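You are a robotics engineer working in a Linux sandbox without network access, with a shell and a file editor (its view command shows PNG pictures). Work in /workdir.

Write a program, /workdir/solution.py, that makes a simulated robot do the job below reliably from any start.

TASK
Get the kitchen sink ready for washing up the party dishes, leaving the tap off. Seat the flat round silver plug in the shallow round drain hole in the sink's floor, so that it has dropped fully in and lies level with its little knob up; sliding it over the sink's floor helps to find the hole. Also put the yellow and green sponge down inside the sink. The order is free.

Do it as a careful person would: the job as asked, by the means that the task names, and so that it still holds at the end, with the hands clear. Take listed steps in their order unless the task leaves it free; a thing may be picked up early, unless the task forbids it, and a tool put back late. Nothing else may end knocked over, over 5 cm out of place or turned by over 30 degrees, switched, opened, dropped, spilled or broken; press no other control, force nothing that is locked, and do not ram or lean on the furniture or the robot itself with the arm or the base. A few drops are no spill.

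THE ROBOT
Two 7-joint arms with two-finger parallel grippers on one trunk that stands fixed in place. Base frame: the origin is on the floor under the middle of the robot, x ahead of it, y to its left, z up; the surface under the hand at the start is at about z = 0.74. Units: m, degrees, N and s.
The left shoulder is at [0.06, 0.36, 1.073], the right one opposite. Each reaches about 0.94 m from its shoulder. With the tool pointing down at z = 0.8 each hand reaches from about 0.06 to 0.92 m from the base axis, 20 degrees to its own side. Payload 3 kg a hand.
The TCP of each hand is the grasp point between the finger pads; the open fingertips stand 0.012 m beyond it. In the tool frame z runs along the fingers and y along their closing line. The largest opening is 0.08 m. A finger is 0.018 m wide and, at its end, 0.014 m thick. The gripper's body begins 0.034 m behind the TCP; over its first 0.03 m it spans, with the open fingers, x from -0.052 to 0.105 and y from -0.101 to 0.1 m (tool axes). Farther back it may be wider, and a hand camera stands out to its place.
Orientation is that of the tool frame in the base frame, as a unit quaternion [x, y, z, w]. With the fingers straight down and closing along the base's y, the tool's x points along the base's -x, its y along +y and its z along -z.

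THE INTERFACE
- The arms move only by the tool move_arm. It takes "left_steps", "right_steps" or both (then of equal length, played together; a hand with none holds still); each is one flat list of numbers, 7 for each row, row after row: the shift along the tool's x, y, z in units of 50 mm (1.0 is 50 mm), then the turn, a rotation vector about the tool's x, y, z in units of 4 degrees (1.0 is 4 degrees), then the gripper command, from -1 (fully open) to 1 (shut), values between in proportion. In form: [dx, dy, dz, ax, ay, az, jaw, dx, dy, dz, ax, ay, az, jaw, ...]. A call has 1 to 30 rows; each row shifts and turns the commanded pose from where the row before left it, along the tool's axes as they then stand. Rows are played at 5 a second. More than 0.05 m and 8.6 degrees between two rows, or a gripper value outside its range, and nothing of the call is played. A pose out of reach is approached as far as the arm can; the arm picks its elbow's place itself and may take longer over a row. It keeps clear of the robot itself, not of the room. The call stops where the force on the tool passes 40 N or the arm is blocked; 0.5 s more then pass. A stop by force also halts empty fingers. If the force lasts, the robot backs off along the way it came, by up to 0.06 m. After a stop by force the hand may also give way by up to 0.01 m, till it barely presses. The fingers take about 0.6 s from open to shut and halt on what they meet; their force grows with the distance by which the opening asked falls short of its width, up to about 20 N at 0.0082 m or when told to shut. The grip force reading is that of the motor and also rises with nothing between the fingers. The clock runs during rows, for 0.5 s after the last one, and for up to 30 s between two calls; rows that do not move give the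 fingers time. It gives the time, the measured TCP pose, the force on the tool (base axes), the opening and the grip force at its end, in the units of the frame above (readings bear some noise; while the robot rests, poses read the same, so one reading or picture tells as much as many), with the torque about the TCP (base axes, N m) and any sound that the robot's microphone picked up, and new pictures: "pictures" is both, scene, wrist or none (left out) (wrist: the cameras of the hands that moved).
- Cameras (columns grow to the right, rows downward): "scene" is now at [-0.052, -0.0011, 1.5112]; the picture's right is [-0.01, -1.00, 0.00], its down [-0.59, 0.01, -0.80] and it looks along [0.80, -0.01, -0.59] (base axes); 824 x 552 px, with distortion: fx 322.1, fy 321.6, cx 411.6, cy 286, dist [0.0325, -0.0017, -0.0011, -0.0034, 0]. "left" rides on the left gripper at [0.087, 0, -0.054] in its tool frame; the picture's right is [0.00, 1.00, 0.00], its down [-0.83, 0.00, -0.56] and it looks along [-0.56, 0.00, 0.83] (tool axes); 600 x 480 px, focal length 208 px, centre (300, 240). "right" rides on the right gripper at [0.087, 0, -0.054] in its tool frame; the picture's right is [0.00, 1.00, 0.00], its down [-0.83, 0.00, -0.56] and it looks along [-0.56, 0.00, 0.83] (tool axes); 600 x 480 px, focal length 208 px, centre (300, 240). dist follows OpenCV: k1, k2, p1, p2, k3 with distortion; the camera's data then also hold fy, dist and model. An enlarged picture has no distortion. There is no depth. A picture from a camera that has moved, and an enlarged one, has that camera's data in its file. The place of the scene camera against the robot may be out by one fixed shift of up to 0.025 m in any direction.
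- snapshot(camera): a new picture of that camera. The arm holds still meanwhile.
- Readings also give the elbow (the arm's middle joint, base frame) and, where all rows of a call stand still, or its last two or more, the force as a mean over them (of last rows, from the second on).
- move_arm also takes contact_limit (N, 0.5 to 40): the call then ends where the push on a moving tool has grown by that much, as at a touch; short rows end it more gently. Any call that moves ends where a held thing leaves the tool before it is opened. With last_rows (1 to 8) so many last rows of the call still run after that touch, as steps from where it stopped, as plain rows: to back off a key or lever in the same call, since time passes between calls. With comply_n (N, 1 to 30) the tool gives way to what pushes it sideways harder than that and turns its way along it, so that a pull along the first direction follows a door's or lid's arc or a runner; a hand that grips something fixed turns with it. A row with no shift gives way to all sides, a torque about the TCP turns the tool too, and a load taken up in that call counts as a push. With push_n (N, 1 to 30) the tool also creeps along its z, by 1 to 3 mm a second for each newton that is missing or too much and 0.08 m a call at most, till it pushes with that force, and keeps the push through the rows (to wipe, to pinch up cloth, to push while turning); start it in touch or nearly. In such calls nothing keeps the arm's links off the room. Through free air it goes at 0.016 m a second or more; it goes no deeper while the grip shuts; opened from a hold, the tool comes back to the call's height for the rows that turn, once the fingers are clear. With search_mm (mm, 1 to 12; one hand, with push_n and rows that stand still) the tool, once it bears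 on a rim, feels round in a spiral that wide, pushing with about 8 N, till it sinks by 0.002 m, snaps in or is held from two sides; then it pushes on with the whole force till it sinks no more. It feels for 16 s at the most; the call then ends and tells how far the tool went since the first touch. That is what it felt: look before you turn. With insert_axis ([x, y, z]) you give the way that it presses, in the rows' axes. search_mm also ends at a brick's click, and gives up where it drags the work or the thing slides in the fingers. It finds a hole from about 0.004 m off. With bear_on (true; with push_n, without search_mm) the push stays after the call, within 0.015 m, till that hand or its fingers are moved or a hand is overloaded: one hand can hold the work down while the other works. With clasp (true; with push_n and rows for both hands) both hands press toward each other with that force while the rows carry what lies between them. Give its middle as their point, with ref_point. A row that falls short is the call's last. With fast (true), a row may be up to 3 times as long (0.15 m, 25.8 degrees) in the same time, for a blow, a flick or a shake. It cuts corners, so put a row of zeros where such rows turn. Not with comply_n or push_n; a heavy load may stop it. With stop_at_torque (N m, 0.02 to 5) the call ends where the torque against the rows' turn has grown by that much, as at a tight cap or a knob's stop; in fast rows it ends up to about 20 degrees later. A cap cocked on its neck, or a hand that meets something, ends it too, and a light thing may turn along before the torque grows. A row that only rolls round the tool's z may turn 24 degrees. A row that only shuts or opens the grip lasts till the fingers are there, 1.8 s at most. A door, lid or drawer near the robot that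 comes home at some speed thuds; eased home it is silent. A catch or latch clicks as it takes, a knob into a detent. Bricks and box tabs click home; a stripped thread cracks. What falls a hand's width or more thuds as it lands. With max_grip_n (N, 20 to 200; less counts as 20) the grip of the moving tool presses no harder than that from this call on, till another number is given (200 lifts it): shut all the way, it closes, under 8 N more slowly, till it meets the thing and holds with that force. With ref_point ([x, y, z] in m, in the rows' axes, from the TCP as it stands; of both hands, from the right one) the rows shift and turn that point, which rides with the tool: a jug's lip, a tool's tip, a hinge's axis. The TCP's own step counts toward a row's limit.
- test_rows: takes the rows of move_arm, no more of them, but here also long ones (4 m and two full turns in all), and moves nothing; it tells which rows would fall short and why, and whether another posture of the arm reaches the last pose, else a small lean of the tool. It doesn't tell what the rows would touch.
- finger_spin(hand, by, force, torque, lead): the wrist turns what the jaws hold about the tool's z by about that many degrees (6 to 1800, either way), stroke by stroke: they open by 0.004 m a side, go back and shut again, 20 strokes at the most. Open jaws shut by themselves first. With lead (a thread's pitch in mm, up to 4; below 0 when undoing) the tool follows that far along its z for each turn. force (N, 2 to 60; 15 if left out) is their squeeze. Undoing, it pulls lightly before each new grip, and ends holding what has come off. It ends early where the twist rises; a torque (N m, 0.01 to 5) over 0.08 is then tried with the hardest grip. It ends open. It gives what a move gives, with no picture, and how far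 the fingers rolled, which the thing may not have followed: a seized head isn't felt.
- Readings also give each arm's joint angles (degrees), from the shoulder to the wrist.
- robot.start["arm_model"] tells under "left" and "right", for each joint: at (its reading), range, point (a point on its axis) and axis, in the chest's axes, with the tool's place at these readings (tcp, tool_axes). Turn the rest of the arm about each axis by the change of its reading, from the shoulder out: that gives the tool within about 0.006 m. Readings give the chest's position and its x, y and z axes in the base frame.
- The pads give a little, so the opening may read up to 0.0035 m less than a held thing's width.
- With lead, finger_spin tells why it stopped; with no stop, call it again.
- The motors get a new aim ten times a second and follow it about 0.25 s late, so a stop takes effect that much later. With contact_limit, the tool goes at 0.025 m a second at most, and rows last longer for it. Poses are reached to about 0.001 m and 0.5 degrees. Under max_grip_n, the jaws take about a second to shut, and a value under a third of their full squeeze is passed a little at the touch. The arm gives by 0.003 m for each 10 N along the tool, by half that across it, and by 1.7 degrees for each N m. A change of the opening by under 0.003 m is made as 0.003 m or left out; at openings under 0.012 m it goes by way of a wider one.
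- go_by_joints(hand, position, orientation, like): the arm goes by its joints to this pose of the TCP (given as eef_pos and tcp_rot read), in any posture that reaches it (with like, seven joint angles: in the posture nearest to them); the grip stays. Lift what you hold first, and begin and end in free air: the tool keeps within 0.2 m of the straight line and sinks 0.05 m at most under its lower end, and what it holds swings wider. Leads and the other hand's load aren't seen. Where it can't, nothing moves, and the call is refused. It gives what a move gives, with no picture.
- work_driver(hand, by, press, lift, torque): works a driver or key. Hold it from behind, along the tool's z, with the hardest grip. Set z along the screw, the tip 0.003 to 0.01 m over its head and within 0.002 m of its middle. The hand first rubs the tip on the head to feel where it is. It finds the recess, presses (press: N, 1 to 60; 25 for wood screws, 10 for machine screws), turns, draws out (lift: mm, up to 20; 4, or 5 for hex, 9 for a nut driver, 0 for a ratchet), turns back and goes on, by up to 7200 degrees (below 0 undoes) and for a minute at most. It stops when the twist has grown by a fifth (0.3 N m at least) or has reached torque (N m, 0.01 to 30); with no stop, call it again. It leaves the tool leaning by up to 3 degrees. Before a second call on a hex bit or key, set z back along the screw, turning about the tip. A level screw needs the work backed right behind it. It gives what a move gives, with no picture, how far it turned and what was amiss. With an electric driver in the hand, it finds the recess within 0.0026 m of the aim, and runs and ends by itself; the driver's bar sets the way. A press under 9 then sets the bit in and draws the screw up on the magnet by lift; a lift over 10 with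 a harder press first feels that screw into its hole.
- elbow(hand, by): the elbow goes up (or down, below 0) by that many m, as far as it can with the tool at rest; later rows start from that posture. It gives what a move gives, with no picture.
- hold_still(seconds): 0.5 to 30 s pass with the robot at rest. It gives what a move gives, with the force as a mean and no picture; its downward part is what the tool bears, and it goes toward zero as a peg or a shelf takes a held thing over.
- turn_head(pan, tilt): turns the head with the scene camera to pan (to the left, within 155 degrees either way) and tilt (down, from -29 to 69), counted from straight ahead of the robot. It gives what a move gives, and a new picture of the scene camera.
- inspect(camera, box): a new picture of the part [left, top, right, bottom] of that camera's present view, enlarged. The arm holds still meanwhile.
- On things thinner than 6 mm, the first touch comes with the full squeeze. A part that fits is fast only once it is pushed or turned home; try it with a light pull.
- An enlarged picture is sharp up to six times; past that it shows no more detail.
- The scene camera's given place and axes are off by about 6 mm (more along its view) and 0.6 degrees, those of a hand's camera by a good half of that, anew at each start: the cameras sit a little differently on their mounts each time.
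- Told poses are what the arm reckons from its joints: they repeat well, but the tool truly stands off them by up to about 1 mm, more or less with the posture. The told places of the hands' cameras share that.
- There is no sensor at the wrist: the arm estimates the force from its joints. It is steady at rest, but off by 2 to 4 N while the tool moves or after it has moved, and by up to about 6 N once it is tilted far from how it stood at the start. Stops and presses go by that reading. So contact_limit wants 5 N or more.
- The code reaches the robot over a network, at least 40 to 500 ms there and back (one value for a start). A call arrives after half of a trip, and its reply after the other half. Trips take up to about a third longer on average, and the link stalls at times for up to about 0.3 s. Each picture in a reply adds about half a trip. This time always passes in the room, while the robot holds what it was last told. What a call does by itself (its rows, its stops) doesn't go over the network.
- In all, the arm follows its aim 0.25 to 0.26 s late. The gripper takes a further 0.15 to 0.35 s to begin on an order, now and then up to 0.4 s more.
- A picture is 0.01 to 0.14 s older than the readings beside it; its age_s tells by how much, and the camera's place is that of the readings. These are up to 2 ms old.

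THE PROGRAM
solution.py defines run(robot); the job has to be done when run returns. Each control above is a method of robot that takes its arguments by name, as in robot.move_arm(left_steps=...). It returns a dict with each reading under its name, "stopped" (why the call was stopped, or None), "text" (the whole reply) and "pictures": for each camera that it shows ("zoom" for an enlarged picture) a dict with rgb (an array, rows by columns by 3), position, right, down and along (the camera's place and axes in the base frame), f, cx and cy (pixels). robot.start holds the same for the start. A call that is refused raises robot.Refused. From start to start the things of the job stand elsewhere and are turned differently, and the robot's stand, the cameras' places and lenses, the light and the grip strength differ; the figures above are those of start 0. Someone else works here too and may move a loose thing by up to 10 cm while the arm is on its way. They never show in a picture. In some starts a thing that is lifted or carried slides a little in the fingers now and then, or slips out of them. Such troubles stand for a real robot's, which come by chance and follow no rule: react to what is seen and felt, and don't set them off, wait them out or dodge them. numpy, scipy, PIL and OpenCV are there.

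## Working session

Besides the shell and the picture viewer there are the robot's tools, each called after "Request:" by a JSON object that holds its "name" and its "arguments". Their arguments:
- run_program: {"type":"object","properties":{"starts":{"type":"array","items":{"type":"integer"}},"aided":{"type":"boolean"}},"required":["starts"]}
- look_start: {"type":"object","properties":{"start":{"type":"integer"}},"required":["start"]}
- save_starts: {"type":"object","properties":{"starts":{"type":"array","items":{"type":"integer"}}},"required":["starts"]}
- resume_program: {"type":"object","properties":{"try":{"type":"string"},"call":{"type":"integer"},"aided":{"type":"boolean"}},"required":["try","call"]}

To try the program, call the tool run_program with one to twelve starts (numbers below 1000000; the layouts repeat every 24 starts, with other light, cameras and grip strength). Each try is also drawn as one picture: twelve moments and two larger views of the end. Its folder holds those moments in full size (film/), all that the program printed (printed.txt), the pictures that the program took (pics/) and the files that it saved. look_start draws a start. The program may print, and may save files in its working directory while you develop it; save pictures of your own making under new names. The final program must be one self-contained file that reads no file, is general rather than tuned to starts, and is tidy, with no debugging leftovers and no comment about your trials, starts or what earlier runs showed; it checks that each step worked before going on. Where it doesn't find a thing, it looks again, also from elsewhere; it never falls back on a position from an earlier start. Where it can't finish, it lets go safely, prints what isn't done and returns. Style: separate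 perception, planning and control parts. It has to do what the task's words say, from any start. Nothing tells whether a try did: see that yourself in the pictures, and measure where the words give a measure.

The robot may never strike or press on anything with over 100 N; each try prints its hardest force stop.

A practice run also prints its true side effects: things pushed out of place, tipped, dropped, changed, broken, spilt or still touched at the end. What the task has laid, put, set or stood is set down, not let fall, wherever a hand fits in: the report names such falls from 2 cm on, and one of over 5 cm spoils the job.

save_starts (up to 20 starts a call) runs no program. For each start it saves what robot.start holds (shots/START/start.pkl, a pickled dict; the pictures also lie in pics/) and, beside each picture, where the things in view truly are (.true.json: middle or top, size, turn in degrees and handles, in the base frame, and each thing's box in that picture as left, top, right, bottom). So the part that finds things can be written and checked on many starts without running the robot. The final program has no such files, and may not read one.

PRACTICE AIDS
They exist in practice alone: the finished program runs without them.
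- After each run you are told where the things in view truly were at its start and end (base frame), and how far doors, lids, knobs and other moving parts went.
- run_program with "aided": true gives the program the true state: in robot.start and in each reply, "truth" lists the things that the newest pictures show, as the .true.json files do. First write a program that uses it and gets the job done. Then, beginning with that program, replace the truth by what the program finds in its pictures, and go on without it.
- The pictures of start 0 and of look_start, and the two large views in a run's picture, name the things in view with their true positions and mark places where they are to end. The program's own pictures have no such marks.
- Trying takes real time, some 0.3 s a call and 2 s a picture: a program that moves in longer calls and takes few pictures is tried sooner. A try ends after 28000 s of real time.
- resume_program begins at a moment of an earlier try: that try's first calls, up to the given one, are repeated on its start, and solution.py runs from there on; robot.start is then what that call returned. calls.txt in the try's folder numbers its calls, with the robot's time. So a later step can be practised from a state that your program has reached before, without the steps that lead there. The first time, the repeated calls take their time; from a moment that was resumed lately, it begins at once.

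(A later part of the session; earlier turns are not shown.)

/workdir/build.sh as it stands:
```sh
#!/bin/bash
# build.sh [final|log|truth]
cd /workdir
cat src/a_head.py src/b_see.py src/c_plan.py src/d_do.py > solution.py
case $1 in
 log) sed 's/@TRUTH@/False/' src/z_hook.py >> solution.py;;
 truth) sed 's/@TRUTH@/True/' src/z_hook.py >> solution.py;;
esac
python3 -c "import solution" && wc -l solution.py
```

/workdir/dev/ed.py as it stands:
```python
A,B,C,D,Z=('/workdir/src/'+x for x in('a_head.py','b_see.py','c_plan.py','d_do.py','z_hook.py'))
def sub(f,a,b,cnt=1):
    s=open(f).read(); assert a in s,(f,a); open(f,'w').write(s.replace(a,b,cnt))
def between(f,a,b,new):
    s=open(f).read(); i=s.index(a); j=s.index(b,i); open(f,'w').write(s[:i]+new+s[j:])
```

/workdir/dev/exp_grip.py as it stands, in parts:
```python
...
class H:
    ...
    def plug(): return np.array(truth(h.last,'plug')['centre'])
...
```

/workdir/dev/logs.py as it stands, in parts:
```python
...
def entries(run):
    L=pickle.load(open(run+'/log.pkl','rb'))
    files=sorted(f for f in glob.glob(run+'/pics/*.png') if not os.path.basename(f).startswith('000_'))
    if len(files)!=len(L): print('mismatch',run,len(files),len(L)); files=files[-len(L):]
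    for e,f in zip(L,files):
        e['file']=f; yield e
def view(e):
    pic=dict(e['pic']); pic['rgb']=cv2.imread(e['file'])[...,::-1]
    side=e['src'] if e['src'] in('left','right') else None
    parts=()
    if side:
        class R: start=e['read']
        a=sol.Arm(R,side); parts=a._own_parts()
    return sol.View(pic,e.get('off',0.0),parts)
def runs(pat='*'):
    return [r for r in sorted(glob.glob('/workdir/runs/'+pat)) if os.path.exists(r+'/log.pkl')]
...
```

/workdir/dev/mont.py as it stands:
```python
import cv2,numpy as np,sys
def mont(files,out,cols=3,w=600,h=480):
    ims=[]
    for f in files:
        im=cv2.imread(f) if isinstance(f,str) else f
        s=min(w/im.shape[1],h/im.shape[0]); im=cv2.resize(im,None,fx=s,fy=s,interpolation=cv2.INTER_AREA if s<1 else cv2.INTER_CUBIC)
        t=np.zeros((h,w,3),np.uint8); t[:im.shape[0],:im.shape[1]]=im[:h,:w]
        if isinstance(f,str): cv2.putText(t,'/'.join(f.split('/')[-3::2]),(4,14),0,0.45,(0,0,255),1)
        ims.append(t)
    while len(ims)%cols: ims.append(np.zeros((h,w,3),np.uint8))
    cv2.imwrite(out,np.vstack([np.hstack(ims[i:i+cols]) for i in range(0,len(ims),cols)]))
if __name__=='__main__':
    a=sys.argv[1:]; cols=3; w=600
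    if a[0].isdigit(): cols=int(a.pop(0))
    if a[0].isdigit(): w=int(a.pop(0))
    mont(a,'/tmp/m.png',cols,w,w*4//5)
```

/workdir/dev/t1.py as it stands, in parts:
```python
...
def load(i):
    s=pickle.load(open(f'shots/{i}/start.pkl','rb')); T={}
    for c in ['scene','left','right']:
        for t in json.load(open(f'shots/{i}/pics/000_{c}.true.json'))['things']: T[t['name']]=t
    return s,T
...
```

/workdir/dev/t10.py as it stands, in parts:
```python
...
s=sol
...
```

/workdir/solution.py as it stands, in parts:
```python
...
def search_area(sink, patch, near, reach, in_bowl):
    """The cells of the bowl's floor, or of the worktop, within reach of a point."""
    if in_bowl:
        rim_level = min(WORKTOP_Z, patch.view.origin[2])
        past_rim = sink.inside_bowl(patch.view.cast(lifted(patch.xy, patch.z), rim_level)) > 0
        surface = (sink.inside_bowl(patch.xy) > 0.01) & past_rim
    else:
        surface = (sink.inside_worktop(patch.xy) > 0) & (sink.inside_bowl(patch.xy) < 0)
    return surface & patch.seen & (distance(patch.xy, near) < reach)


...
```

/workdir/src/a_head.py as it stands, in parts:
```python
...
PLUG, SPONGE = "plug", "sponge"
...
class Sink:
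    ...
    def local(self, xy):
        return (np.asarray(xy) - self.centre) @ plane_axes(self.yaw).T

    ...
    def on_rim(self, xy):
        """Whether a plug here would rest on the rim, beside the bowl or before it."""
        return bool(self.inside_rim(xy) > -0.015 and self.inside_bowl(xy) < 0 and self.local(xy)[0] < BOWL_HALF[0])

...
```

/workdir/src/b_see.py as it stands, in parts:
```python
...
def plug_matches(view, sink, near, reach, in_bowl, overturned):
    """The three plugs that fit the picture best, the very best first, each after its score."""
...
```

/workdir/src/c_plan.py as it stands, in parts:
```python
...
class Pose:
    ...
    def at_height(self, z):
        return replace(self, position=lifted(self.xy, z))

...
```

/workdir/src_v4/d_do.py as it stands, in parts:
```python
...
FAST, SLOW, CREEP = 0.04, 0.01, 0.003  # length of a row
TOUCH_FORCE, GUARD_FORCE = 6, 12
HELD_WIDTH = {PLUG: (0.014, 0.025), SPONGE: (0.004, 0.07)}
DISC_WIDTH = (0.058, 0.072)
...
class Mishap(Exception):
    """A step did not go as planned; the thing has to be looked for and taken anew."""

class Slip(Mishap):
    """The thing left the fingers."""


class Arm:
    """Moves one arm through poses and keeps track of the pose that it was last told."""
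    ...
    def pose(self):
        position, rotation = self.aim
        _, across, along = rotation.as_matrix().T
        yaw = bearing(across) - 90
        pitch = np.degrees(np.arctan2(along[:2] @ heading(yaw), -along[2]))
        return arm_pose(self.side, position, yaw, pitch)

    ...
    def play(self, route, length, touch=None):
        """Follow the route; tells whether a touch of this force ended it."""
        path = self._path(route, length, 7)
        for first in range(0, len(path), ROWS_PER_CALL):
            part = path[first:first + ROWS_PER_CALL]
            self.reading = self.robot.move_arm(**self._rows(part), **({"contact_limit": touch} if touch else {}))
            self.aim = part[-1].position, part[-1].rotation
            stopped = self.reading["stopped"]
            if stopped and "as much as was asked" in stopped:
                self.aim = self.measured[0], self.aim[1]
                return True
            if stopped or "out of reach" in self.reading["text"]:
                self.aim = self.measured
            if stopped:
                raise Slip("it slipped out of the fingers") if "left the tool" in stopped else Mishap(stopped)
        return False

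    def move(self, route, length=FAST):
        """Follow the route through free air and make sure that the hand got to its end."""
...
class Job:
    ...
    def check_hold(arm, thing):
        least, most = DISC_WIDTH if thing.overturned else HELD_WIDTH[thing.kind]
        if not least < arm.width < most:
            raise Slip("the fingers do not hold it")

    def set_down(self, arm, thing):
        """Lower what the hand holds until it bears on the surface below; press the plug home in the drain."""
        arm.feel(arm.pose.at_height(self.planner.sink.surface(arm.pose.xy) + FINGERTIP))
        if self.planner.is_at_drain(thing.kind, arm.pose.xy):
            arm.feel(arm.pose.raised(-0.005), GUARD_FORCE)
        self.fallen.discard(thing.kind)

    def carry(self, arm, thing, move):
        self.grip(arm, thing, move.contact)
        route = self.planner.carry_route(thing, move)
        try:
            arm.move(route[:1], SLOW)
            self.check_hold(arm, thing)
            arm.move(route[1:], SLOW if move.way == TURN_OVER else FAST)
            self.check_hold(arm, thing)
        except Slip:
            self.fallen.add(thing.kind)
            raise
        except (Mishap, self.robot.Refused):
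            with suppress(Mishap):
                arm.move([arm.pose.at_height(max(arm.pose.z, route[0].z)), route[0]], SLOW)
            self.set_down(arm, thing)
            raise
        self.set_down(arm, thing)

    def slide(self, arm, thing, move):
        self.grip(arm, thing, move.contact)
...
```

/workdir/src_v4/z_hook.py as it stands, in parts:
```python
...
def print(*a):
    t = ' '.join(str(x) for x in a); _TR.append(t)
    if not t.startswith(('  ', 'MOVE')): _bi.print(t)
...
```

```bash
cd /workdir && cat > dev/t21.py <<'EOF'
import sys,time; sys.path.insert(0,'/workdir/dev')
from logs import *; s=sol
from multiprocessing import Pool
def one(r):
    out=[]; E=list(entries(r))
    for i,e in enumerate(E):
        t=e['truth'].get('plug')
        if e['src'] not in('left','right') or e['cam']=='zoom' or not t or t['centre'][2]<0.925: continue
        if e['read'][e['src']+'_eef_pos'][2]<1.15: continue
        j=i
        while j+1<len(E) and E[j+1]['cam']=='zoom': j+=1
        cs=[c for c in E[j]['calls'] if c[0]=='find_sponge']
        if not cs: continue
        c=cs[0]; sink=s.Sink(c[1],c[2]); v=view(e); near=c[3]; true=np.array(t['centre'][:2])
        if np.linalg.norm(near-true)>0.35: continue
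        M=s.plug_matches(v,sink,near,0.35,False,False)
        out.append((e['file'][14:],np.round(sink.local(near),2).tolist(),[('%.2f'%a+('*' if np.linalg.norm(b.xy-true)<0.015 else '')) for a,b in M]))
    return out
if __name__=='__main__':
    for r in sum(Pool(2).map(one,runs('029*')),[]): print(*r)
EOF
python3 dev/t21.py; python3 dev/t19.py | cut -c1-90 | head -32
```

```text
029_start0/pics/054_right.png [-0.22, 0.31] ['2.24*', '0.79', '0.64']
029_start1/pics/096_right.png [-0.22, 0.0] ['1.19*', '0.72', '0.40']
029_start1/pics/112_right.png [-0.08, 0.42] ['1.61*', '0.76', '0.69']
029_start1/pics/438_right.png [-0.22, 0.0] ['1.04*', '0.62', '0.46']
029_start1/pics/442_right.png [-0.08, 0.42] ['1.62*', '0.73', '0.63']
029_start2/pics/102_right.png [-0.22, -0.0] ['1.24*', '0.47', '0.47']
029_start2/pics/115_right.png [-0.08, 0.42] ['1.34*', '0.64', '0.58']
029_start3/pics/146_right.png [-0.22, -0.0] ['1.42*', '0.59', '0.46']
029_start3/pics/160_right.png [-0.08, 0.42] ['1.49*', '0.73', '0.60']
029_start4/pics/181_right.png [-0.22, -0.0] ['0.59', '0.44', '0.39']
029_start4/pics/194_left.png [-0.08, 0.42] ['1.26*', '0.83', '0.59']
029_start8/pics/246_right.png [-0.22, 0.0] ['1.17*', '0.48', '0.47']
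029_start8/pics/250_right.png [-0.08, 0.42] ['1.71*', '0.71', '0.60']
029_start8/pics/259_right.png [-0.17, 0.23] ['0.81*', '0.72', '0.60']
029_start8/pics/263_right.png [-0.08, 0.42] ['1.77*', '0.70', '0.60']
029_start8/pics/273_right.png [-0.17, 0.23] ['0.73*', '0.70', '0.58']
029_start8/pics/275_right.png [-0.08, 0.42] ['1.71*', '0.69', '0.61']
029_start8/pics/279_right.png [-0.22, 0.0] ['1.08*', '0.48', '0.39']
     029_start1/pics/097_zoom.png dist 0.004 U 0.96 g 0.06 O 0.42 g 0.00
     029_start1/pics/113_zoom.png dist 0.002 U 1.24 g 0.20 O 1.05 g 0.23
     029_start1/pics/439_zoom.png dist 0.004 U 0.75 g -0.05 O 0.44 g -0.07
     029_start1/pics/443_zoom.png dist 0.002 U 1.11 g 0.04 O 0.84 g 0.07
     029_start1/pics/444_zoom.png dist 0.008 U 1.10 g 0.04 O 0.88 g 0.08
     029_start2/pics/103_zoom.png dist 0.006 U 0.99 g -0.04 O 0.41 g -0.00
     029_start2/pics/116_zoom.png dist 0.003 U 1.33 g -0.01 O 0.73 g -0.05
     029_start2/pics/117_zoom.png dist 0.009 U 1.33 g -0.01 O 0.77 g -0.05
     029_start3/pics/147_zoom.png dist 0.002 U 1.11 g -0.06 O 0.43 g 0.00
     029_start3/pics/161_zoom.png dist 0.001 U 1.16 g -0.04 O 0.78 g -0.02
     029_start3/pics/162_zoom.png dist 0.010 U 1.17 g -0.03 O 0.79 g -0.02
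     029_start4/pics/195_zoom.png dist 0.008 U 1.10 g 0.16 O 0.54 g 0.23
     029_start4/pics/197_zoom.png dist 0.014 U 0.71 g 0.17 O 0.76 g 0.26
     029_start8/pics/247_zoom.png dist 0.004 U 0.96 g -0.15 O 0.40 g -0.07
     029_start8/pics/251_zoom.png dist 0.004 U 1.49 g -0.08 O 0.83 g -0.18
     029_start8/pics/264_zoom.png dist 0.004 U 1.43 g -0.08 O 0.81 g -0.18
     029_start8/pics/265_zoom.png dist 0.008 U 1.47 g -0.08 O 0.84 g -0.17
     029_start8/pics/276_zoom.png dist 0.005 U 1.43 g -0.08 O 0.84 g -0.18
     029_start8/pics/280_zoom.png dist 0.005 U 0.98 g -0.16 O 0.43 g -0.10
false 81
     029_start4/pics/189_zoom.png dist 0.864 U 0.53 g -0.22 O 0.48 g -0.09
     029_start4/pics/185_zoom.png dist 0.787 U 1.06 g 0.47 O 0.49 g -0.05
     029_start4/pics/205_zoom.png dist 1.137 U 0.75 g 0.26 O 0.58 g 0.25
     029_start2/pics/133_zoom.png dist 0.408 U 0.66 g 0.18 O 0.44 g 0.05
     029_start4/pics/217_zoom.png dist 0.326 U 0.53 g 0.10 O -inf g -0.04
     029_start4/pics/196_zoom.png dist 0.330 U 0.47 g 0.05 O 0.51 g 0.15
     029_start8/pics/260_zoom.png dist 0.336 U 0.40 g -0.01 O 0.23 g 0.00
     029_start1/pics/104_zoom.png dist 0.818 U 0.88 g 0.49 O 0.48 g 0.22

     029_start2/pics/135_zoom.png dist 0.441 U 0.81 g 0.46 O 1.05 g 0.43
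     029_start3/pics/172_zoom.png dist 0.443 U 0.73 g 0.45 O 0.98 g 0.39
     029_start3/pics/169_zoom.png dist 0.446 U 0.74 g 0.45 O 0.99 g 0.40
```

```bash
cd /workdir && python3 - <<'EOF'
import sys; sys.path.insert(0,'dev')
from ed import *
sub(B,"""    if in_bowl:
        return plug if score > (0.9 if plug.overturned else 1.15) else None
    return plug if score > (0.8 if sink.on_rim(plug.xy) else 1.35) else None  # on steel its grey does not count""",
"""    if in_bowl:
        least_score = 0.9 if plug.overturned else 1.15
    else:
        least_score = 0.9 if sink.on_rim(plug.xy) else 1.35  # only on wood does its grey add to the score
    return plug if score > least_score else None""")
EOF
./build.sh log; sed 's/NDROPS/5/; s/SEED/1/' dev/exp_drop.py >> solution.py; python3 -c "import solution"
```

```text
1377 solution.py
```

Request:
{"name": "run_program", "arguments": {"starts": [2,3,4,7,8], "aided": true}}

```text
start 2: the program ran to its end; ended at 608 s after 386 calls; force stops 0; side effects: kitchen sink drain1 plug was dropped, not set down; picture: runs/030_start2/film.png
truly, at the start (base frame, m): plug middle [0.522, -0.03, 0.923], turned -133.0 degrees; kitchen sink plug hole top [0.823, -0.34, 0.74], turned -90.0 degrees; sponge middle [0.581, 0.155, 0.926]; sink bowl inside top [0.793, -0.34, 0.74], turned -90.0 degrees; induction plate heat dial middle [0.577, 0.41, 0.947], turned to 210.0 degrees (shut 210.0, open 0.0); saucepan middle [0.701, 0.448, 1.024], turned -150.0 degrees; saucepan lid middle [0.773, 0.49, 1.09], turned -150.0 degrees
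truly, at the end (base frame, m): plug middle [0.822, -0.341, 0.753], turned 137.0 degrees; kitchen sink plug hole top [0.823, -0.34, 0.74], turned -90.0 degrees; sponge middle [0.581, 0.155, 0.926]; sink bowl inside top [0.793, -0.34, 0.74], turned -90.0 degrees; induction plate heat dial middle [0.577, 0.41, 0.947], turned to 210.0 degrees (shut 210.0, open 0.0)
truly, parts that move: induction plate heat dial turns from 210 (shut) to 0 (open) degrees: 210 at the start, 210 to 210 on the way, 210 at the end; tap lever turns from 0 (shut) to 40 (open) degrees: 0 at the start, 0 to 0 on the way, 0 at the end; tap spout turns from 0 (shut) to 60 (open) degrees: 60 at the start, 60 to 60 on the way, 60 at the end; right sink cupboard door turns from 0 (shut) to 94 (open) degrees: 0 at the start, 0 to 0 on the way, 0 at the end; left sink cupboard door turns from 0 (shut) to 94 (open) degrees: 0 at the start, 0 to 0 on the way, 0 at the end
DROP 0 call 55 landed ([-0.174, 0.247], 0.926, 1)
=> home ([0.03, -0.001], 0.753, 0) took 88 s
drop it slipped out of the fingers
DROP 1 call 118 landed ([0.026, 0.07], 0.757, 138)
=> home ([0.031, 0.0], 0.753, 0) took 84 s
DROP 2 call 181 landed ([-0.104, -0.116], 0.753, 0)
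=> home ([0.029, -0.001], 0.753, 0) took 58 s
DROP 3 call 241 landed ([-0.141, 0.23], 0.926, 10)
=> home ([0.03, 0.001], 0.753, 0) took 105 s
DROP 4 call 322 landed ([0.017, 0.08], 0.753, 0)
Trying the plug again: it slipped out of the fingers.
Trying the plug again: it slipped out of the fingers.
=> home ([0.03, -0.001], 0.753, 0) took 74 s
Not done: the sponge is not in the sink.

start 3: the program ran to its end; ended at 485 s after 310 calls; force stops 0; side effects: kitchen sink drain1 plug was dropped, not set down; picture: runs/030_start3/film.png
truly, at the start (base frame, m): plug middle [0.63, -0.008, 0.923], turned 180.0 degrees; kitchen sink plug hole top [0.823, -0.39, 0.74], turned -90.0 degrees; sponge middle [0.77, -0.077, 0.928]; sink bowl inside top [0.793, -0.39, 0.74], turned -90.0 degrees; induction plate heat dial middle [0.577, 0.36, 0.947], turned to 210.0 degrees (shut 210.0, open 0.0)
truly, at the end (base frame, m): plug middle [0.823, -0.391, 0.753], turned -156.0 degrees; kitchen sink plug hole top [0.823, -0.39, 0.74], turned -90.0 degrees; sponge middle [0.767, -0.07, 0.926]; sink bowl inside top [0.793, -0.39, 0.74], turned -90.0 degrees; induction plate heat dial middle [0.577, 0.36, 0.947], turned to 210.0 degrees (shut 210.0, open 0.0)
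truly, parts that move: induction plate heat dial turns from 210 (shut) to 0 (open) degrees: 210 at the start, 210 to 210 on the way, 210 at the end; tap lever turns from 0 (shut) to 40 (open) degrees: 0 at the start, 0 to 0 on the way, 0 at the end; tap spout turns from 0 (shut) to 60 (open) degrees: 60 at the start, 60 to 60 on the way, 60 at the end; top left drawer slides from 0 (shut) to 475 (open) mm: 0 at the start, 0 to 0 on the way, 0 at the end; second left drawer slides from 0 (shut) to 475 (open) mm: 0 at the start, 0 to 0 on the way, 0 at the end; left sink cupboard door turns from 0 (shut) to 94 (open) degrees: 0 at the start, 0 to 0 on the way, 0 at the end
DROP 0 call 54 landed ([-0.144, 0.24], 0.926, 2)
=> home ([0.031, -0.002], 0.753, 0) took 84 s
DROP 1 call 117 landed ([0.005, 0.159], 0.753, 0)
Trying the plug again: it slipped out of the fingers.
=> home ([0.03, 0.0], 0.753, 0) took 60 s
drop it slipped out of the fingers
DROP 2 call 178 landed ([0.032, -0.007], 0.753, 0)
=> home ([0.031, 0.0], 0.753, 0) took 26 s
DROP 3 call 219 landed ([-0.17, 0.237], 0.926, 1)
=> home ([0.031, 0.0], 0.753, 0) took 83 s
DROP 4 call 281 landed ([0.001, 0.137], 0.753, 0)
=> home ([0.031, -0.002], 0.753, 0) took 38 s
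Not done: the sponge is not in the sink.

start 4: the program ran to its end; ended at 610 s after 370 calls; force stops 0; side effects: kitchen sink drain1 plug was dropped, not set down; picture: runs/030_start4/film.png
truly, at the start (base frame, m): plug middle [0.822, 0.079, 0.923], turned 109.0 degrees; kitchen sink plug hole top [0.823, -0.29, 0.74], turned -90.0 degrees; sponge middle [0.767, 0.3, 0.926]; sink bowl inside top [0.793, -0.29, 0.74], turned -90.0 degrees; induction plate heat dial middle [0.577, 0.46, 0.947], turned to 210.0 degrees (shut 210.0, open 0.0); saucepan lid middle [0.773, 0.54, 1.09], turned -150.0 degrees; saucepan middle [0.701, 0.498, 1.024], turned -150.0 degrees
truly, at the end (base frame, m): plug middle [0.825, -0.291, 0.753], turned 133.0 degrees; kitchen sink plug hole top [0.823, -0.29, 0.74], turned -90.0 degrees; sponge middle [0.767, 0.3, 0.926]; sink bowl inside top [0.793, -0.29, 0.74], turned -90.0 degrees; induction plate heat dial middle [0.577, 0.46, 0.947], turned to 210.0 degrees (shut 210.0, open 0.0)
truly, parts that move: induction plate heat dial turns from 210 (shut) to 0 (open) degrees: 210 at the start, 210 to 210 on the way, 210 at the end; tap lever turns from 0 (shut) to 40 (open) degrees: 0 at the start, 0 to 0 on the way, 0 at the end; tap spout turns from 0 (shut) to 60 (open) degrees: 60 at the start, 60 to 60 on the way, 60 at the end; top left drawer slides from 0 (shut) to 475 (open) mm: 0 at the start, 0 to 0 on the way, 0 at the end; second left drawer slides from 0 (shut) to 475 (open) mm: 0 at the start, 0 to 0 on the way, 0 at the end; left sink cupboard door turns from 0 (shut) to 94 (open) degrees: 0 at the start, 0 to 0 on the way, 0 at the end
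Trying the plug again: it is no longer where it was seen.
DROP 0 call 96 landed ([-0.022, 0.14], 0.753, 0)
Trying the plug again: it slipped out of the fingers.
=> home ([0.029, 0.001], 0.753, 0) took 60 s
drop it slipped out of the fingers
DROP 1 call 157 landed ([0.027, 0.003], 0.753, 0)
=> home ([0.028, -0.001], 0.753, 0) took 27 s
DROP 2 call 198 landed ([-0.168, 0.246], 0.926, 1)
=> home ([0.029, -0.002], 0.753, 0) took 85 s
DROP 3 call 259 landed ([-0.108, 0.242], 0.926, 2)
=> home ([0.031, -0.0], 0.753, 0) took 92 s
DROP 4 call 324 landed ([0.005, 0.054], 0.753, 0)
Trying the plug again: it slipped out of the fingers.
=> home ([0.031, -0.0], 0.753, 0) took 60 s
Not done: the sponge is not in the sink.

start 7: the program ran to its end; ended at 473 s after 344 calls; force stops 0; side effects: kitchen sink drain1 plug was dropped, not set down; picture: runs/030_start7/film.png
truly, at the start (base frame, m): plug middle [0.458, 0.489, 0.923], turned -148.0 degrees; kitchen sink plug hole top [0.822, 0.342, 0.74], turned -45.0 degrees; sponge middle [0.3, 0.499, 0.926]; sink bowl inside top [0.801, 0.32, 0.74], turned -45.0 degrees; induction plate heat dial middle [0.118, 0.698, 0.947], turned to 210.0 degrees (shut 210.0, open 0.0); saucepan middle [0.179, 0.813, 1.024], turned -105.0 degrees; dish cloth middle [0.564, 0.791, 0.913], its own corners [[0.456, 0.791, 0.911], [0.46, 0.786, 0.913], [0.463, 0.789, 0.914], [0.463, 0.794, 0.916]], 27% lying open; saucepan lid middle [0.2, 0.893, 1.09], turned -105.0 degrees; top left drawer middle [0.263, 0.762, 0.778], slid to 0.0 (shut 0.0, open 0.475)
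truly, at the end (base frame, m): plug middle [0.823, 0.342, 0.753], turned -98.0 degrees; kitchen sink plug hole top [0.822, 0.342, 0.74], turned -45.0 degrees; sponge middle [0.3, 0.499, 0.926]; sink bowl inside top [0.801, 0.32, 0.74], turned -45.0 degrees
truly, parts that move: induction plate heat dial turns from 210 (shut) to 0 (open) degrees: 210 at the start, 210 to 210 on the way, 210 at the end; top left drawer slides from 0 (shut) to 475 (open) mm: 0 at the start, 0 to 0 on the way, 0 at the end; tap lever turns from 0 (shut) to 40 (open) degrees: 0 at the start, 0 to 0 on the way, 0 at the end; tap spout turns from 0 (shut) to 60 (open) degrees: 60 at the start, 60 to 60 on the way, 60 at the end; left sink cupboard door turns from 0 (shut) to 94 (open) degrees: 0 at the start, 0 to 0 on the way, 0 at the end; right sink cupboard door turns from 0 (shut) to 94 (open) degrees: 0 at the start, 0 to 0 on the way, 0 at the end
Trying the plug again: it is no longer between the fingers.
Trying the plug again: it slipped out of the fingers.
drop the arm fell short
DROP 0 call 85 landed ([0.017, -0.062], 0.753, 0)
=> home ([0.03, 0.002], 0.753, 0) took 59 s
drop the arm fell short
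DROP 1 call 149 landed ([-0.012, -0.084], 0.753, 0)
=> home ([0.032, -0.001], 0.753, 0) took 29 s
drop the arm fell short
DROP 2 call 191 landed ([0.017, -0.059], 0.753, 0)
=> home ([0.031, -0.001], 0.753, 0) took 31 s
drop the arm fell short
DROP 3 call 235 landed ([0.004, -0.071], 0.753, 0)
Trying the plug again: it slipped out of the fingers.
=> home ([0.03, 0.001], 0.753, 0) took 52 s
drop the arm fell short
DROP 4 call 297 landed ([-0.03, -0.099], 0.753, 0)
Trying the plug again: it slipped out of the fingers.
=> home ([0.03, 0.001], 0.753, 0) took 56 s
Not done: the sponge is not in the sink.

start 8: the program ran to its end; ended at 636 s after 386 calls; force stops 0; side effects: kitchen sink drain1 plug was dropped, not set down; picture: runs/030_start8/film.png
truly, at the start (base frame, m): plug middle [0.784, 0.097, 0.923], turned -108.0 degrees; kitchen sink plug hole top [0.823, -0.39, 0.74], turned -90.0 degrees; sponge middle [0.614, 0.119, 0.926]; sink bowl inside top [0.793, -0.39, 0.74], turned -90.0 degrees; induction plate heat dial middle [0.577, 0.36, 0.947], turned to 210.0 degrees (shut 210.0, open 0.0); saucepan middle [0.701, 0.398, 1.024], turned -150.0 degrees; saucepan lid middle [0.773, 0.44, 1.09], turned -150.0 degrees; induction plate middle [0.753, 0.44, 0.942], turned -90.0 degrees; top left drawer middle [0.725, 0.303, 0.778], slid to 0.0 (shut 0.0, open 0.475); dish cloth middle [0.958, 0.11, 0.913], its own corners [[0.882, 0.187, 0.911], [0.881, 0.18, 0.913], [0.885, 0.181, 0.914], [0.889, 0.184, 0.916]], 27% lying open
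truly, at the end (base frame, m): plug middle [0.823, -0.39, 0.753], turned 64.0 degrees; kitchen sink plug hole top [0.823, -0.39, 0.74], turned -90.0 degrees; sponge middle [0.614, 0.119, 0.926]; sink bowl inside top [0.793, -0.39, 0.74], turned -90.0 degrees; induction plate heat dial middle [0.577, 0.36, 0.947], turned to 210.0 degrees (shut 210.0, open 0.0)
truly, parts that move: induction plate heat dial turns from 210 (shut) to 0 (open) degrees: 210 at the start, 210 to 210 on the way, 210 at the end; top left drawer slides from 0 (shut) to 475 (open) mm: 0 at the start, 0 to 0 on the way, 0 at the end; tap lever turns from 0 (shut) to 40 (open) degrees: 0 at the start, 0 to 0 on the way, 0 at the end; tap spout turns from 0 (shut) to 60 (open) degrees: 60 at the start, 60 to 60 on the way, 60 at the end; second left drawer slides from 0 (shut) to 475 (open) mm: 0 at the start, 0 to 0 on the way, 0 at the end; left sink cupboard door turns from 0 (shut) to 94 (open) degrees: 0 at the start, 0 to 0 on the way, 0 at the end
Trying the plug again: it is no longer where it was seen.
drop it slipped out of the fingers
DROP 0 call 91 landed ([0.03, 0.002], 0.753, 0)
=> home ([0.029, -0.001], 0.753, 0) took 29 s
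DROP 1 call 132 landed ([-0.165, 0.231], 0.926, 1)
=> home ([0.031, -0.001], 0.753, 0) took 96 s
DROP 2 call 193 landed ([-0.072, 0.122], 0.753, 0)
Trying the plug again: it slipped out of the fingers.
=> home ([0.028, -0.002], 0.753, 0) took 92 s
drop it slipped out of the fingers
DROP 3 call 274 landed ([0.028, 0.006], 0.753, 0)
=> home ([0.029, 0.0], 0.753, 0) took 29 s
DROP 4 call 315 landed ([0.087, 0.151], 0.753, 0)
Trying the plug again: it slipped out of the fingers.
=> home ([0.029, -0.001], 0.753, 0) took 106 s
Not done: the sponge is not in the sink.
```

```bash
cd /workdir && grep -h -B1 "Trying the .* again: \(it slipped\|the fingers\)" -B4 runs/0{14,19,21,23,29,30}*/trace.txt | grep -i "stopped in\|left the" | grep -v "force on the tool" | awk '{for(i=1;i<=NF;i++) if($i=="w") print $(i+1)}' | sort | uniq -c; grep -h "Trying" runs/0{14,19,21,23,24,29,30}*/printed.txt | sort | uniq -c
```

```text
     26 0.0000
      8 Trying the plug again: it is no longer between the fingers.
     25 Trying the plug again: it is no longer where it was seen.
     31 Trying the plug again: it slipped out of the fingers.
      1 Trying the plug again: the arm fell short.
      4 Trying the plug again: the fingers do not hold it.grep: runs/014*/trace.txt: No such file or directory
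grep: runs/023*/trace.txt: No such file or directory
```

```bash
cd /workdir && python3 - <<'EOF'
import sys; sys.path.insert(0,'dev')
from ed import *
sub(D,'''class Slip(Mishap):
    """The thing left the fingers."""


''','')
sub(D,'''raise Slip("it slipped out of the fingers") if "left the tool" in stopped else Mishap(stopped)''','''raise Mishap("it slipped out of the fingers" if "left the tool" in stopped else stopped)''')
sub(D,'raise Slip("the fingers do not hold it")','raise Mishap("the fingers do not hold it")')
between(D,"        except Slip:","        self.set_down(arm, thing)\n\n    def slide","""        except (Mishap, self.robot.Refused):
            self.fallen.add(thing.kind)
            if arm.width > EMPTY_WIDTH:  # still in the fingers, so it goes back to where it came from
                with suppress(Mishap):
                    arm.move([arm.pose.at_height(max(arm.pose.z, route[0].z)), route[0]], SLOW)
                self.set_down(arm, thing)
            raise
""")
sub(D,"HELD_WIDTH = {PLUG: (0.014, 0.025), SPONGE: (0.004, 0.07)}","EMPTY_WIDTH = 0.004\nHELD_WIDTH = {PLUG: (0.014, 0.025), SPONGE: (EMPTY_WIDTH, 0.07)}")
EOF
sed -n '/    def carry(self/,/def slide/p' src/d_do.py; ls shots | head -60 | tr '\n' ' '; python3 - <<'EOF'
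import json,glob,numpy as np
for k in range(24):
    T={}
    for f in glob.glob('/workdir/shots/%d/pics/*.true.json'%k)+glob.glob('/workdir/shots/%d/pics/*.true.json'%(k+ (216 if k<8 else 192))):
        d=json.load(open(f)); d=d if isinstance(d,list) else d.get('things',d)
        for t in d: T[t['name']]=t
    o=[]
    for n in('plug','sponge'):
        if n in T:
            c=np.array(T[n]['centre'][:2]); o.append('%s %s rL %.3f rR %.3f'%(n,c,np.hypot(*(c-[.06,.36])),np.hypot(*(c-[.06,-.36]))))
    print(k,*o)
EOF
```

```text
    def carry(self, arm, thing, move):
        self.grip(arm, thing, move.contact)
        route = self.planner.carry_route(thing, move)
        try:
            arm.move(route[:1], SLOW)
            self.check_hold(arm, thing)
            arm.move(route[1:], SLOW if move.way == TURN_OVER else FAST)
            self.check_hold(arm, thing)
        except (Mishap, self.robot.Refused):
            self.fallen.add(thing.kind)
            if arm.width > EMPTY_WIDTH:  # still in the fingers, so it goes back to where it came from
                with suppress(Mishap):
                    arm.move([arm.pose.at_height(max(arm.pose.z, route[0].z)), route[0]], SLOW)
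                self.set_down(arm, thing)
            raise
        self.set_down(arm, thing)

    def slide(self, arm, thing, move):
0 1 10 11 12 13 14 15 16 17 18 19 2 20 21 22 23 24 3 31 4 42 5 55 6 7 8 9 0 plug [0.815 0.141] rL 0.786 rR 0.906 sponge [0.682 0.1  ] rL 0.674 rR 0.774
1 plug [0.597 0.01 ] rL 0.641 rR 0.652 sponge [0.693 0.14 ] rL 0.670 rR 0.807
2 plug [ 0.522 -0.03 ] rL 0.605 rR 0.568 sponge [0.581 0.155] rL 0.560 rR 0.733
3 plug [ 0.63  -0.008] rL 0.678 rR 0.670 sponge [ 0.77  -0.077] rL 0.834 rR 0.764
4 plug [0.822 0.079] rL 0.812 rR 0.879 sponge [0.767 0.3  ] rL 0.710 rR 0.967
5 plug [0.659 0.056] rL 0.672 rR 0.729 sponge [0.692 0.245] rL 0.642 rR 0.875
6 plug [0.649 0.158] rL 0.623 rR 0.784 sponge [ 0.575 -0.008] rL 0.633 rR 0.624
7 plug [0.458 0.489] rL 0.418 rR 0.938 sponge [0.3   0.499] rL 0.277 rR 0.892
8 plug [0.784 0.097] rL 0.770 rR 0.856 sponge [0.614 0.119] rL 0.604 rR 0.732
9 plug [0.835 0.157] rL 0.801 rR 0.932 sponge [0.551 0.288] rL 0.496 rR 0.813
10 plug [0.677 0.239] rL 0.629 rR 0.860 sponge [0.566 0.185] rL 0.535 rR 0.744
11 plug [0.729 0.037] rL 0.743 rR 0.778 sponge [0.553 0.229] rL 0.510 rR 0.768
12 plug [0.566 0.134] rL 0.554 rR 0.707 sponge [0.751 0.128] rL 0.729 rR 0.846
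13 plug [0.695 0.055] rL 0.704 rR 0.759 sponge [0.54  0.155] rL 0.522 rR 0.704
14 plug [0.656 0.048] rL 0.673 rR 0.722 sponge [0.763 0.124] rL 0.742 rR 0.854
15 plug [0.588 0.079] rL 0.598 rR 0.687 sponge [0.638 0.222] rL 0.594 rR 0.820
16 plug [ 0.762 -0.011] rL 0.794 rR 0.784 sponge [ 0.558 -0.04 ] rL 0.639 rR 0.592
17 plug [0.758 0.111] rL 0.741 rR 0.842 sponge [0.61 0.13] rL 0.596 rR 0.737
18 plug [ 0.931 -0.047] rL 0.961 rR 0.926 sponge [0.778 0.208] rL 0.734 rR 0.916
19 plug [0.657 0.135] rL 0.638 rR 0.776 sponge [ 0.681 -0.059] rL 0.749 rR 0.690
20 plug [ 0.612 -0.006] rL 0.662 rR 0.656 sponge [0.709 0.13 ] rL 0.689 rR 0.813
21 plug [0.622 0.021] rL 0.656 rR 0.679 sponge [0.83  0.201] rL 0.786 rR 0.953
22 plug [ 0.645 -0.021] rL 0.698 rR 0.676 sponge [0.689 0.239] rL 0.641 rR 0.869
23 plug [ 0.824 -0.034] rL 0.860 rR 0.831 sponge [0.523 0.042] rL 0.562 rR 0.613
```

```bash
cd /workdir && ./build.sh log
```

```text
1373 solution.py
```

Request:
{"name": "run_program", "arguments": {"starts": [114,138,162,186,234,258,119,143], "aided": true}}

```text
start 114: the program ran to its end; ended at 214 s after 107 calls; force stops 0; side effects: none; picture: runs/031_start114/film.png
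truly, at the start (base frame, m): plug middle [0.931, -0.047, 0.923], turned 98.0 degrees; kitchen sink plug hole top [0.823, -0.39, 0.74], turned -90.0 degrees; sponge middle [0.778, 0.208, 0.926]; sink bowl inside top [0.793, -0.39, 0.74], turned -90.0 degrees; induction plate heat dial middle [0.577, 0.36, 0.947], turned to 210.0 degrees (shut 210.0, open 0.0); saucepan middle [0.701, 0.398, 1.024], turned -150.0 degrees; saucepan lid middle [0.773, 0.44, 1.09], turned -150.0 degrees; induction plate middle [0.753, 0.44, 0.942], turned -90.0 degrees; top left drawer middle [0.725, 0.303, 0.778], slid to 0.0 (shut 0.0, open 0.475)
truly, at the end (base frame, m): plug middle [0.823, -0.39, 0.753], turned 104.0 degrees; kitchen sink plug hole top [0.823, -0.39, 0.74], turned -90.0 degrees; sponge middle [0.794, -0.517, 0.756]; sink bowl inside top [0.793, -0.39, 0.74], turned -90.0 degrees; induction plate heat dial middle [0.577, 0.36, 0.947], turned to 210.0 degrees (shut 210.0, open 0.0)
truly, parts that move: induction plate heat dial turns from 210 (shut) to 0 (open) degrees: 210 at the start, 210 to 210 on the way, 210 at the end; top left drawer slides from 0 (shut) to 475 (open) mm: 0 at the start, 0 to 0 on the way, 0 at the end; tap lever turns from 0 (shut) to 40 (open) degrees: 0 at the start, 0 to 0 on the way, 0 at the end; tap spout turns from 0 (shut) to 60 (open) degrees: 60 at the start, 60 to 60 on the way, 60 at the end; second left drawer slides from 0 (shut) to 475 (open) mm: 0 at the start, 0 to 0 on the way, 0 at the end; right sink cupboard door turns from 0 (shut) to 94 (open) degrees: 0 at the start, 0 to 0 on the way, 0 at the end
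The plug is seated in the drain and the sponge lies in the sink.

start 138: the program ran to its end; ended at 269 s after 110 calls; force stops 0; side effects: none; picture: runs/031_start138/film.png
truly, at the start (base frame, m): plug middle [0.931, -0.047, 0.923], turned 98.0 degrees; kitchen sink plug hole top [0.823, -0.39, 0.74], turned -90.0 degrees; sponge middle [0.778, 0.208, 0.926]; sink bowl inside top [0.793, -0.39, 0.74], turned -90.0 degrees; tap spout middle [0.989, -0.457, 1.182], turned to 60.0 degrees (shut 0.0, open 60.0)
truly, at the end (base frame, m): plug middle [0.823, -0.391, 0.753], turned 89.0 degrees; kitchen sink plug hole top [0.823, -0.39, 0.74], turned -90.0 degrees; sponge middle [0.797, -0.523, 0.756]; sink bowl inside top [0.793, -0.39, 0.74], turned -90.0 degrees; induction plate heat dial middle [0.577, 0.36, 0.947], turned to 210.0 degrees (shut 210.0, open 0.0)
truly, parts that move: tap spout turns from 0 (shut) to 60 (open) degrees: 60 at the start, 60 to 60 on the way, 60 at the end; induction plate heat dial turns from 210 (shut) to 0 (open) degrees: 210 at the start, 210 to 210 on the way, 210 at the end; tap lever turns from 0 (shut) to 40 (open) degrees: 0 at the start, 0 to 0 on the way, 0 at the end; top left drawer slides from 0 (shut) to 475 (open) mm: 0 at the start, 0 to 0 on the way, 0 at the end; second left drawer slides from 0 (shut) to 475 (open) mm: 0 at the start, 0 to 0 on the way, 0 at the end; right sink cupboard door turns from 0 (shut) to 94 (open) degrees: 0 at the start, 0 to 0 on the way, 0 at the end
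The plug is seated in the drain and the sponge lies in the sink.

start 162: the program ran to its end; ended at 249 s after 132 calls; force stops 0; side effects: none; picture: runs/031_start162/film.png
truly, at the start (base frame, m): plug middle [0.931, -0.047, 0.923], turned 98.0 degrees; kitchen sink plug hole top [0.823, -0.39, 0.74], turned -90.0 degrees; sponge middle [0.778, 0.208, 0.926]; sink bowl inside top [0.793, -0.39, 0.74], turned -90.0 degrees; induction plate heat dial middle [0.577, 0.36, 0.947], turned to 210.0 degrees (shut 210.0, open 0.0)
truly, at the end (base frame, m): plug middle [0.822, -0.389, 0.753], turned 102.0 degrees; kitchen sink plug hole top [0.823, -0.39, 0.74], turned -90.0 degrees; sponge middle [0.791, -0.517, 0.756]; sink bowl inside top [0.793, -0.39, 0.74], turned -90.0 degrees; induction plate heat dial middle [0.577, 0.36, 0.947], turned to 210.0 degrees (shut 210.0, open 0.0)
truly, parts that move: induction plate heat dial turns from 210 (shut) to 0 (open) degrees: 210 at the start, 210 to 210 on the way, 210 at the end; tap lever turns from 0 (shut) to 40 (open) degrees: 0 at the start, 0 to 0 on the way, 0 at the end; tap spout turns from 0 (shut) to 60 (open) degrees: 60 at the start, 60 to 60 on the way, 60 at the end; top left drawer slides from 0 (shut) to 475 (open) mm: 0 at the start, 0 to 0 on the way, 0 at the end; second left drawer slides from 0 (shut) to 475 (open) mm: 0 at the start, 0 to 0 on the way, 0 at the end; right sink cupboard door turns from 0 (shut) to 94 (open) degrees: 0 at the start, 0 to 0 on the way, 0 at the end
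The plug is seated in the drain and the sponge lies in the sink.

start 186: the program ran to its end; ended at 326 s after 149 calls; force stops 0; side effects: none; picture: runs/031_start186/film.png
truly, at the start (base frame, m): plug middle [0.931, -0.047, 0.923], turned 98.0 degrees; kitchen sink plug hole top [0.823, -0.39, 0.74], turned -90.0 degrees; sponge middle [0.778, 0.208, 0.926]; sink bowl inside top [0.793, -0.39, 0.74], turned -90.0 degrees; induction plate heat dial middle [0.577, 0.36, 0.947], turned to 210.0 degrees (shut 210.0, open 0.0); saucepan middle [0.701, 0.398, 1.024], turned -150.0 degrees; saucepan lid middle [0.773, 0.44, 1.09], turned -150.0 degrees; induction plate middle [0.753, 0.44, 0.942], turned -90.0 degrees; dish cloth middle [0.958, 0.11, 0.913], its own corners [[0.882, 0.187, 0.911], [0.881, 0.18, 0.913], [0.885, 0.181, 0.914], [0.889, 0.184, 0.916]], 27% lying open
truly, at the end (base frame, m): plug middle [0.824, -0.391, 0.753], turned 100.0 degrees; kitchen sink plug hole top [0.823, -0.39, 0.74], turned -90.0 degrees; sponge middle [0.797, -0.521, 0.756]; sink bowl inside top [0.793, -0.39, 0.74], turned -90.0 degrees; induction plate heat dial middle [0.577, 0.36, 0.947], turned to 210.0 degrees (shut 210.0, open 0.0)
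truly, parts that move: induction plate heat dial turns from 210 (shut) to 0 (open) degrees: 210 at the start, 210 to 210 on the way, 210 at the end; tap lever turns from 0 (shut) to 40 (open) degrees: 0 at the start, 0 to 0 on the way, 0 at the end; tap spout turns from 0 (shut) to 60 (open) degrees: 60 at the start, 60 to 60 on the way, 60 at the end; top left drawer slides from 0 (shut) to 475 (open) mm: 0 at the start, 0 to 0 on the way, 0 at the end; second left drawer slides from 0 (shut) to 475 (open) mm: 0 at the start, 0 to 0 on the way, 0 at the end; right sink cupboard door turns from 0 (shut) to 94 (open) degrees: 0 at the start, 0 to 0 on the way, 0 at the end
Trying the plug again: it slipped out of the fingers.
Trying the plug again: it slipped out of the fingers.
The plug is seated in the drain and the sponge lies in the sink.

start 234: the program ran to its end; ended at 301 s after 128 calls; force stops 0; side effects: none; picture: runs/031_start234/film.png
truly, at the start (base frame, m): plug middle [0.931, -0.047, 0.923], turned 98.0 degrees; kitchen sink plug hole top [0.823, -0.39, 0.74], turned -90.0 degrees; sponge middle [0.778, 0.208, 0.926]; sink bowl inside top [0.793, -0.39, 0.74], turned -90.0 degrees; induction plate heat dial middle [0.577, 0.36, 0.947], turned to 210.0 degrees (shut 210.0, open 0.0); saucepan middle [0.701, 0.398, 1.024], turned -150.0 degrees; saucepan lid middle [0.773, 0.44, 1.09], turned -150.0 degrees; induction plate middle [0.753, 0.44, 0.942], turned -90.0 degrees; tap spout middle [0.989, -0.457, 1.182], turned to 60.0 degrees (shut 0.0, open 60.0); top left drawer middle [0.725, 0.303, 0.778], slid to 0.0 (shut 0.0, open 0.475)
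truly, at the end (base frame, m): plug middle [0.822, -0.392, 0.753], turned 101.0 degrees; kitchen sink plug hole top [0.823, -0.39, 0.74], turned -90.0 degrees; sponge middle [0.795, -0.519, 0.756]; sink bowl inside top [0.793, -0.39, 0.74], turned -90.0 degrees; induction plate heat dial middle [0.577, 0.36, 0.947], turned to 210.0 degrees (shut 210.0, open 0.0)
truly, parts that move: induction plate heat dial turns from 210 (shut) to 0 (open) degrees: 210 at the start, 210 to 210 on the way, 210 at the end; tap spout turns from 0 (shut) to 60 (open) degrees: 60 at the start, 60 to 60 on the way, 60 at the end; top left drawer slides from 0 (shut) to 475 (open) mm: 0 at the start, 0 to 0 on the way, 0 at the end; tap lever turns from 0 (shut) to 40 (open) degrees: 0 at the start, 0 to 0 on the way, 0 at the end; second left drawer slides from 0 (shut) to 475 (open) mm: 0 at the start, 0 to 0 on the way, 0 at the end; right sink cupboard door turns from 0 (shut) to 94 (open) degrees: 0 at the start, 0 to 0 on the way, 0 at the end
Trying the plug again: it slipped out of the fingers.
The plug is seated in the drain and the sponge lies in the sink.

start 258: the program ran to its end; ended at 375 s after 171 calls; force stops 0; side effects: none; picture: runs/031_start258/film.png
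truly, at the start (base frame, m): plug middle [0.931, -0.047, 0.923], turned 98.0 degrees; kitchen sink plug hole top [0.823, -0.39, 0.74], turned -90.0 degrees; sponge middle [0.778, 0.208, 0.926]; sink bowl inside top [0.793, -0.39, 0.74], turned -90.0 degrees; induction plate heat dial middle [0.577, 0.36, 0.947], turned to 210.0 degrees (shut 210.0, open 0.0); saucepan lid middle [0.773, 0.44, 1.09], turned -150.0 degrees
truly, at the end (base frame, m): plug middle [0.825, -0.39, 0.753], turned 102.0 degrees; kitchen sink plug hole top [0.823, -0.39, 0.74], turned -90.0 degrees; sponge middle [0.798, -0.525, 0.756]; sink bowl inside top [0.793, -0.39, 0.74], turned -90.0 degrees; induction plate heat dial middle [0.577, 0.36, 0.947], turned to 210.0 degrees (shut 210.0, open 0.0)
truly, parts that move: induction plate heat dial turns from 210 (shut) to 0 (open) degrees: 210 at the start, 210 to 210 on the way, 210 at the end; tap lever turns from 0 (shut) to 40 (open) degrees: 0 at the start, 0 to 0 on the way, 0 at the end; tap spout turns from 0 (shut) to 60 (open) degrees: 60 at the start, 60 to 60 on the way, 60 at the end; top left drawer slides from 0 (shut) to 475 (open) mm: 0 at the start, 0 to 0 on the way, 0 at the end; second left drawer slides from 0 (shut) to 475 (open) mm: 0 at the start, 0 to 0 on the way, 0 at the end; right sink cupboard door turns from 0 (shut) to 94 (open) degrees: 0 at the start, 0 to 0 on the way, 0 at the end
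Trying the plug again: it is no longer where it was seen.
Trying the plug again: it slipped out of the fingers.
The plug is seated in the drain and the sponge lies in the sink.

start 119: the program ran to its end; ended at 267 s after 133 calls; force stops 0; side effects: none; picture: runs/031_start119/film.png
truly, at the start (base frame, m): plug middle [0.824, -0.034, 0.923], turned -115.0 degrees; kitchen sink plug hole top [0.823, -0.34, 0.74], turned -90.0 degrees; sponge middle [0.523, 0.042, 0.926]; sink bowl inside top [0.793, -0.34, 0.74], turned -90.0 degrees; induction plate heat dial middle [0.577, 0.41, 0.947], turned to 210.0 degrees (shut 210.0, open 0.0); saucepan middle [0.701, 0.448, 1.024], turned -150.0 degrees; saucepan lid middle [0.773, 0.49, 1.09], turned -150.0 degrees
truly, at the end (base frame, m): plug middle [0.822, -0.34, 0.753], turned -110.0 degrees; kitchen sink plug hole top [0.823, -0.34, 0.74], turned -90.0 degrees; sponge middle [0.792, -0.469, 0.756]; sink bowl inside top [0.793, -0.34, 0.74], turned -90.0 degrees; induction plate heat dial middle [0.577, 0.41, 0.947], turned to 210.0 degrees (shut 210.0, open 0.0)
truly, parts that move: induction plate heat dial turns from 210 (shut) to 0 (open) degrees: 210 at the start, 210 to 210 on the way, 210 at the end; tap lever turns from 0 (shut) to 40 (open) degrees: 0 at the start, 0 to 0 on the way, 0 at the end; tap spout turns from 0 (shut) to 60 (open) degrees: 60 at the start, 60 to 60 on the way, 60 at the end; top left drawer slides from 0 (shut) to 475 (open) mm: 0 at the start, 0 to 0 on the way, 0 at the end; second left drawer slides from 0 (shut) to 475 (open) mm: 0 at the start, 0 to 0 on the way, 0 at the end; right sink cupboard door turns from 0 (shut) to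 94 (open) degrees: 0 at the start, 0 to 0 on the way, 0 at the end
Trying the plug again: it is no longer between the fingers.
Trying the plug again: it slipped out of the fingers.
The plug is seated in the drain and the sponge lies in the sink.

start 143: the program ran to its end; ended at 278 s after 143 calls; force stops 0; side effects: none; picture: runs/031_start143/film.png
truly, at the start (base frame, m): plug middle [0.824, -0.034, 0.923], turned -115.0 degrees; kitchen sink plug hole top [0.823, -0.34, 0.74], turned -90.0 degrees; sponge middle [0.523, 0.042, 0.926]; sink bowl inside top [0.793, -0.34, 0.74], turned -90.0 degrees; induction plate heat dial middle [0.577, 0.41, 0.947], turned to 210.0 degrees (shut 210.0, open 0.0); dish cloth middle [0.958, 0.16, 0.913], its own corners [[0.882, 0.237, 0.911], [0.881, 0.23, 0.913], [0.885, 0.231, 0.914], [0.889, 0.234, 0.916]], 27% lying open; saucepan middle [0.701, 0.448, 1.024], turned -150.0 degrees; saucepan lid middle [0.773, 0.49, 1.09], turned -150.0 degrees; tap spout middle [0.989, -0.407, 1.182], turned to 60.0 degrees (shut 0.0, open 60.0); induction plate middle [0.753, 0.49, 0.942], turned -90.0 degrees; top left drawer middle [0.725, 0.353, 0.778], slid to 0.0 (shut 0.0, open 0.475)
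truly, at the end (base frame, m): plug middle [0.824, -0.34, 0.753], turned -115.0 degrees; kitchen sink plug hole top [0.823, -0.34, 0.74], turned -90.0 degrees; sponge middle [0.797, -0.465, 0.756]; sink bowl inside top [0.793, -0.34, 0.74], turned -90.0 degrees; induction plate heat dial middle [0.577, 0.41, 0.947], turned to 210.0 degrees (shut 210.0, open 0.0)
truly, parts that move: induction plate heat dial turns from 210 (shut) to 0 (open) degrees: 210 at the start, 210 to 210 on the way, 210 at the end; tap spout turns from 0 (shut) to 60 (open) degrees: 60 at the start, 60 to 60 on the way, 60 at the end; top left drawer slides from 0 (shut) to 475 (open) mm: 0 at the start, 0 to 0 on the way, 0 at the end; tap lever turns from 0 (shut) to 40 (open) degrees: 0 at the start, 0 to 0 on the way, 0 at the end; right sink cupboard door turns from 0 (shut) to 94 (open) degrees: 0 at the start, 0 to 0 on the way, 0 at the end
Trying the plug again: it slipped out of the fingers.
Trying the plug again: it is no longer where it was seen.
The plug is seated in the drain and the sponge lies in the sink.
```

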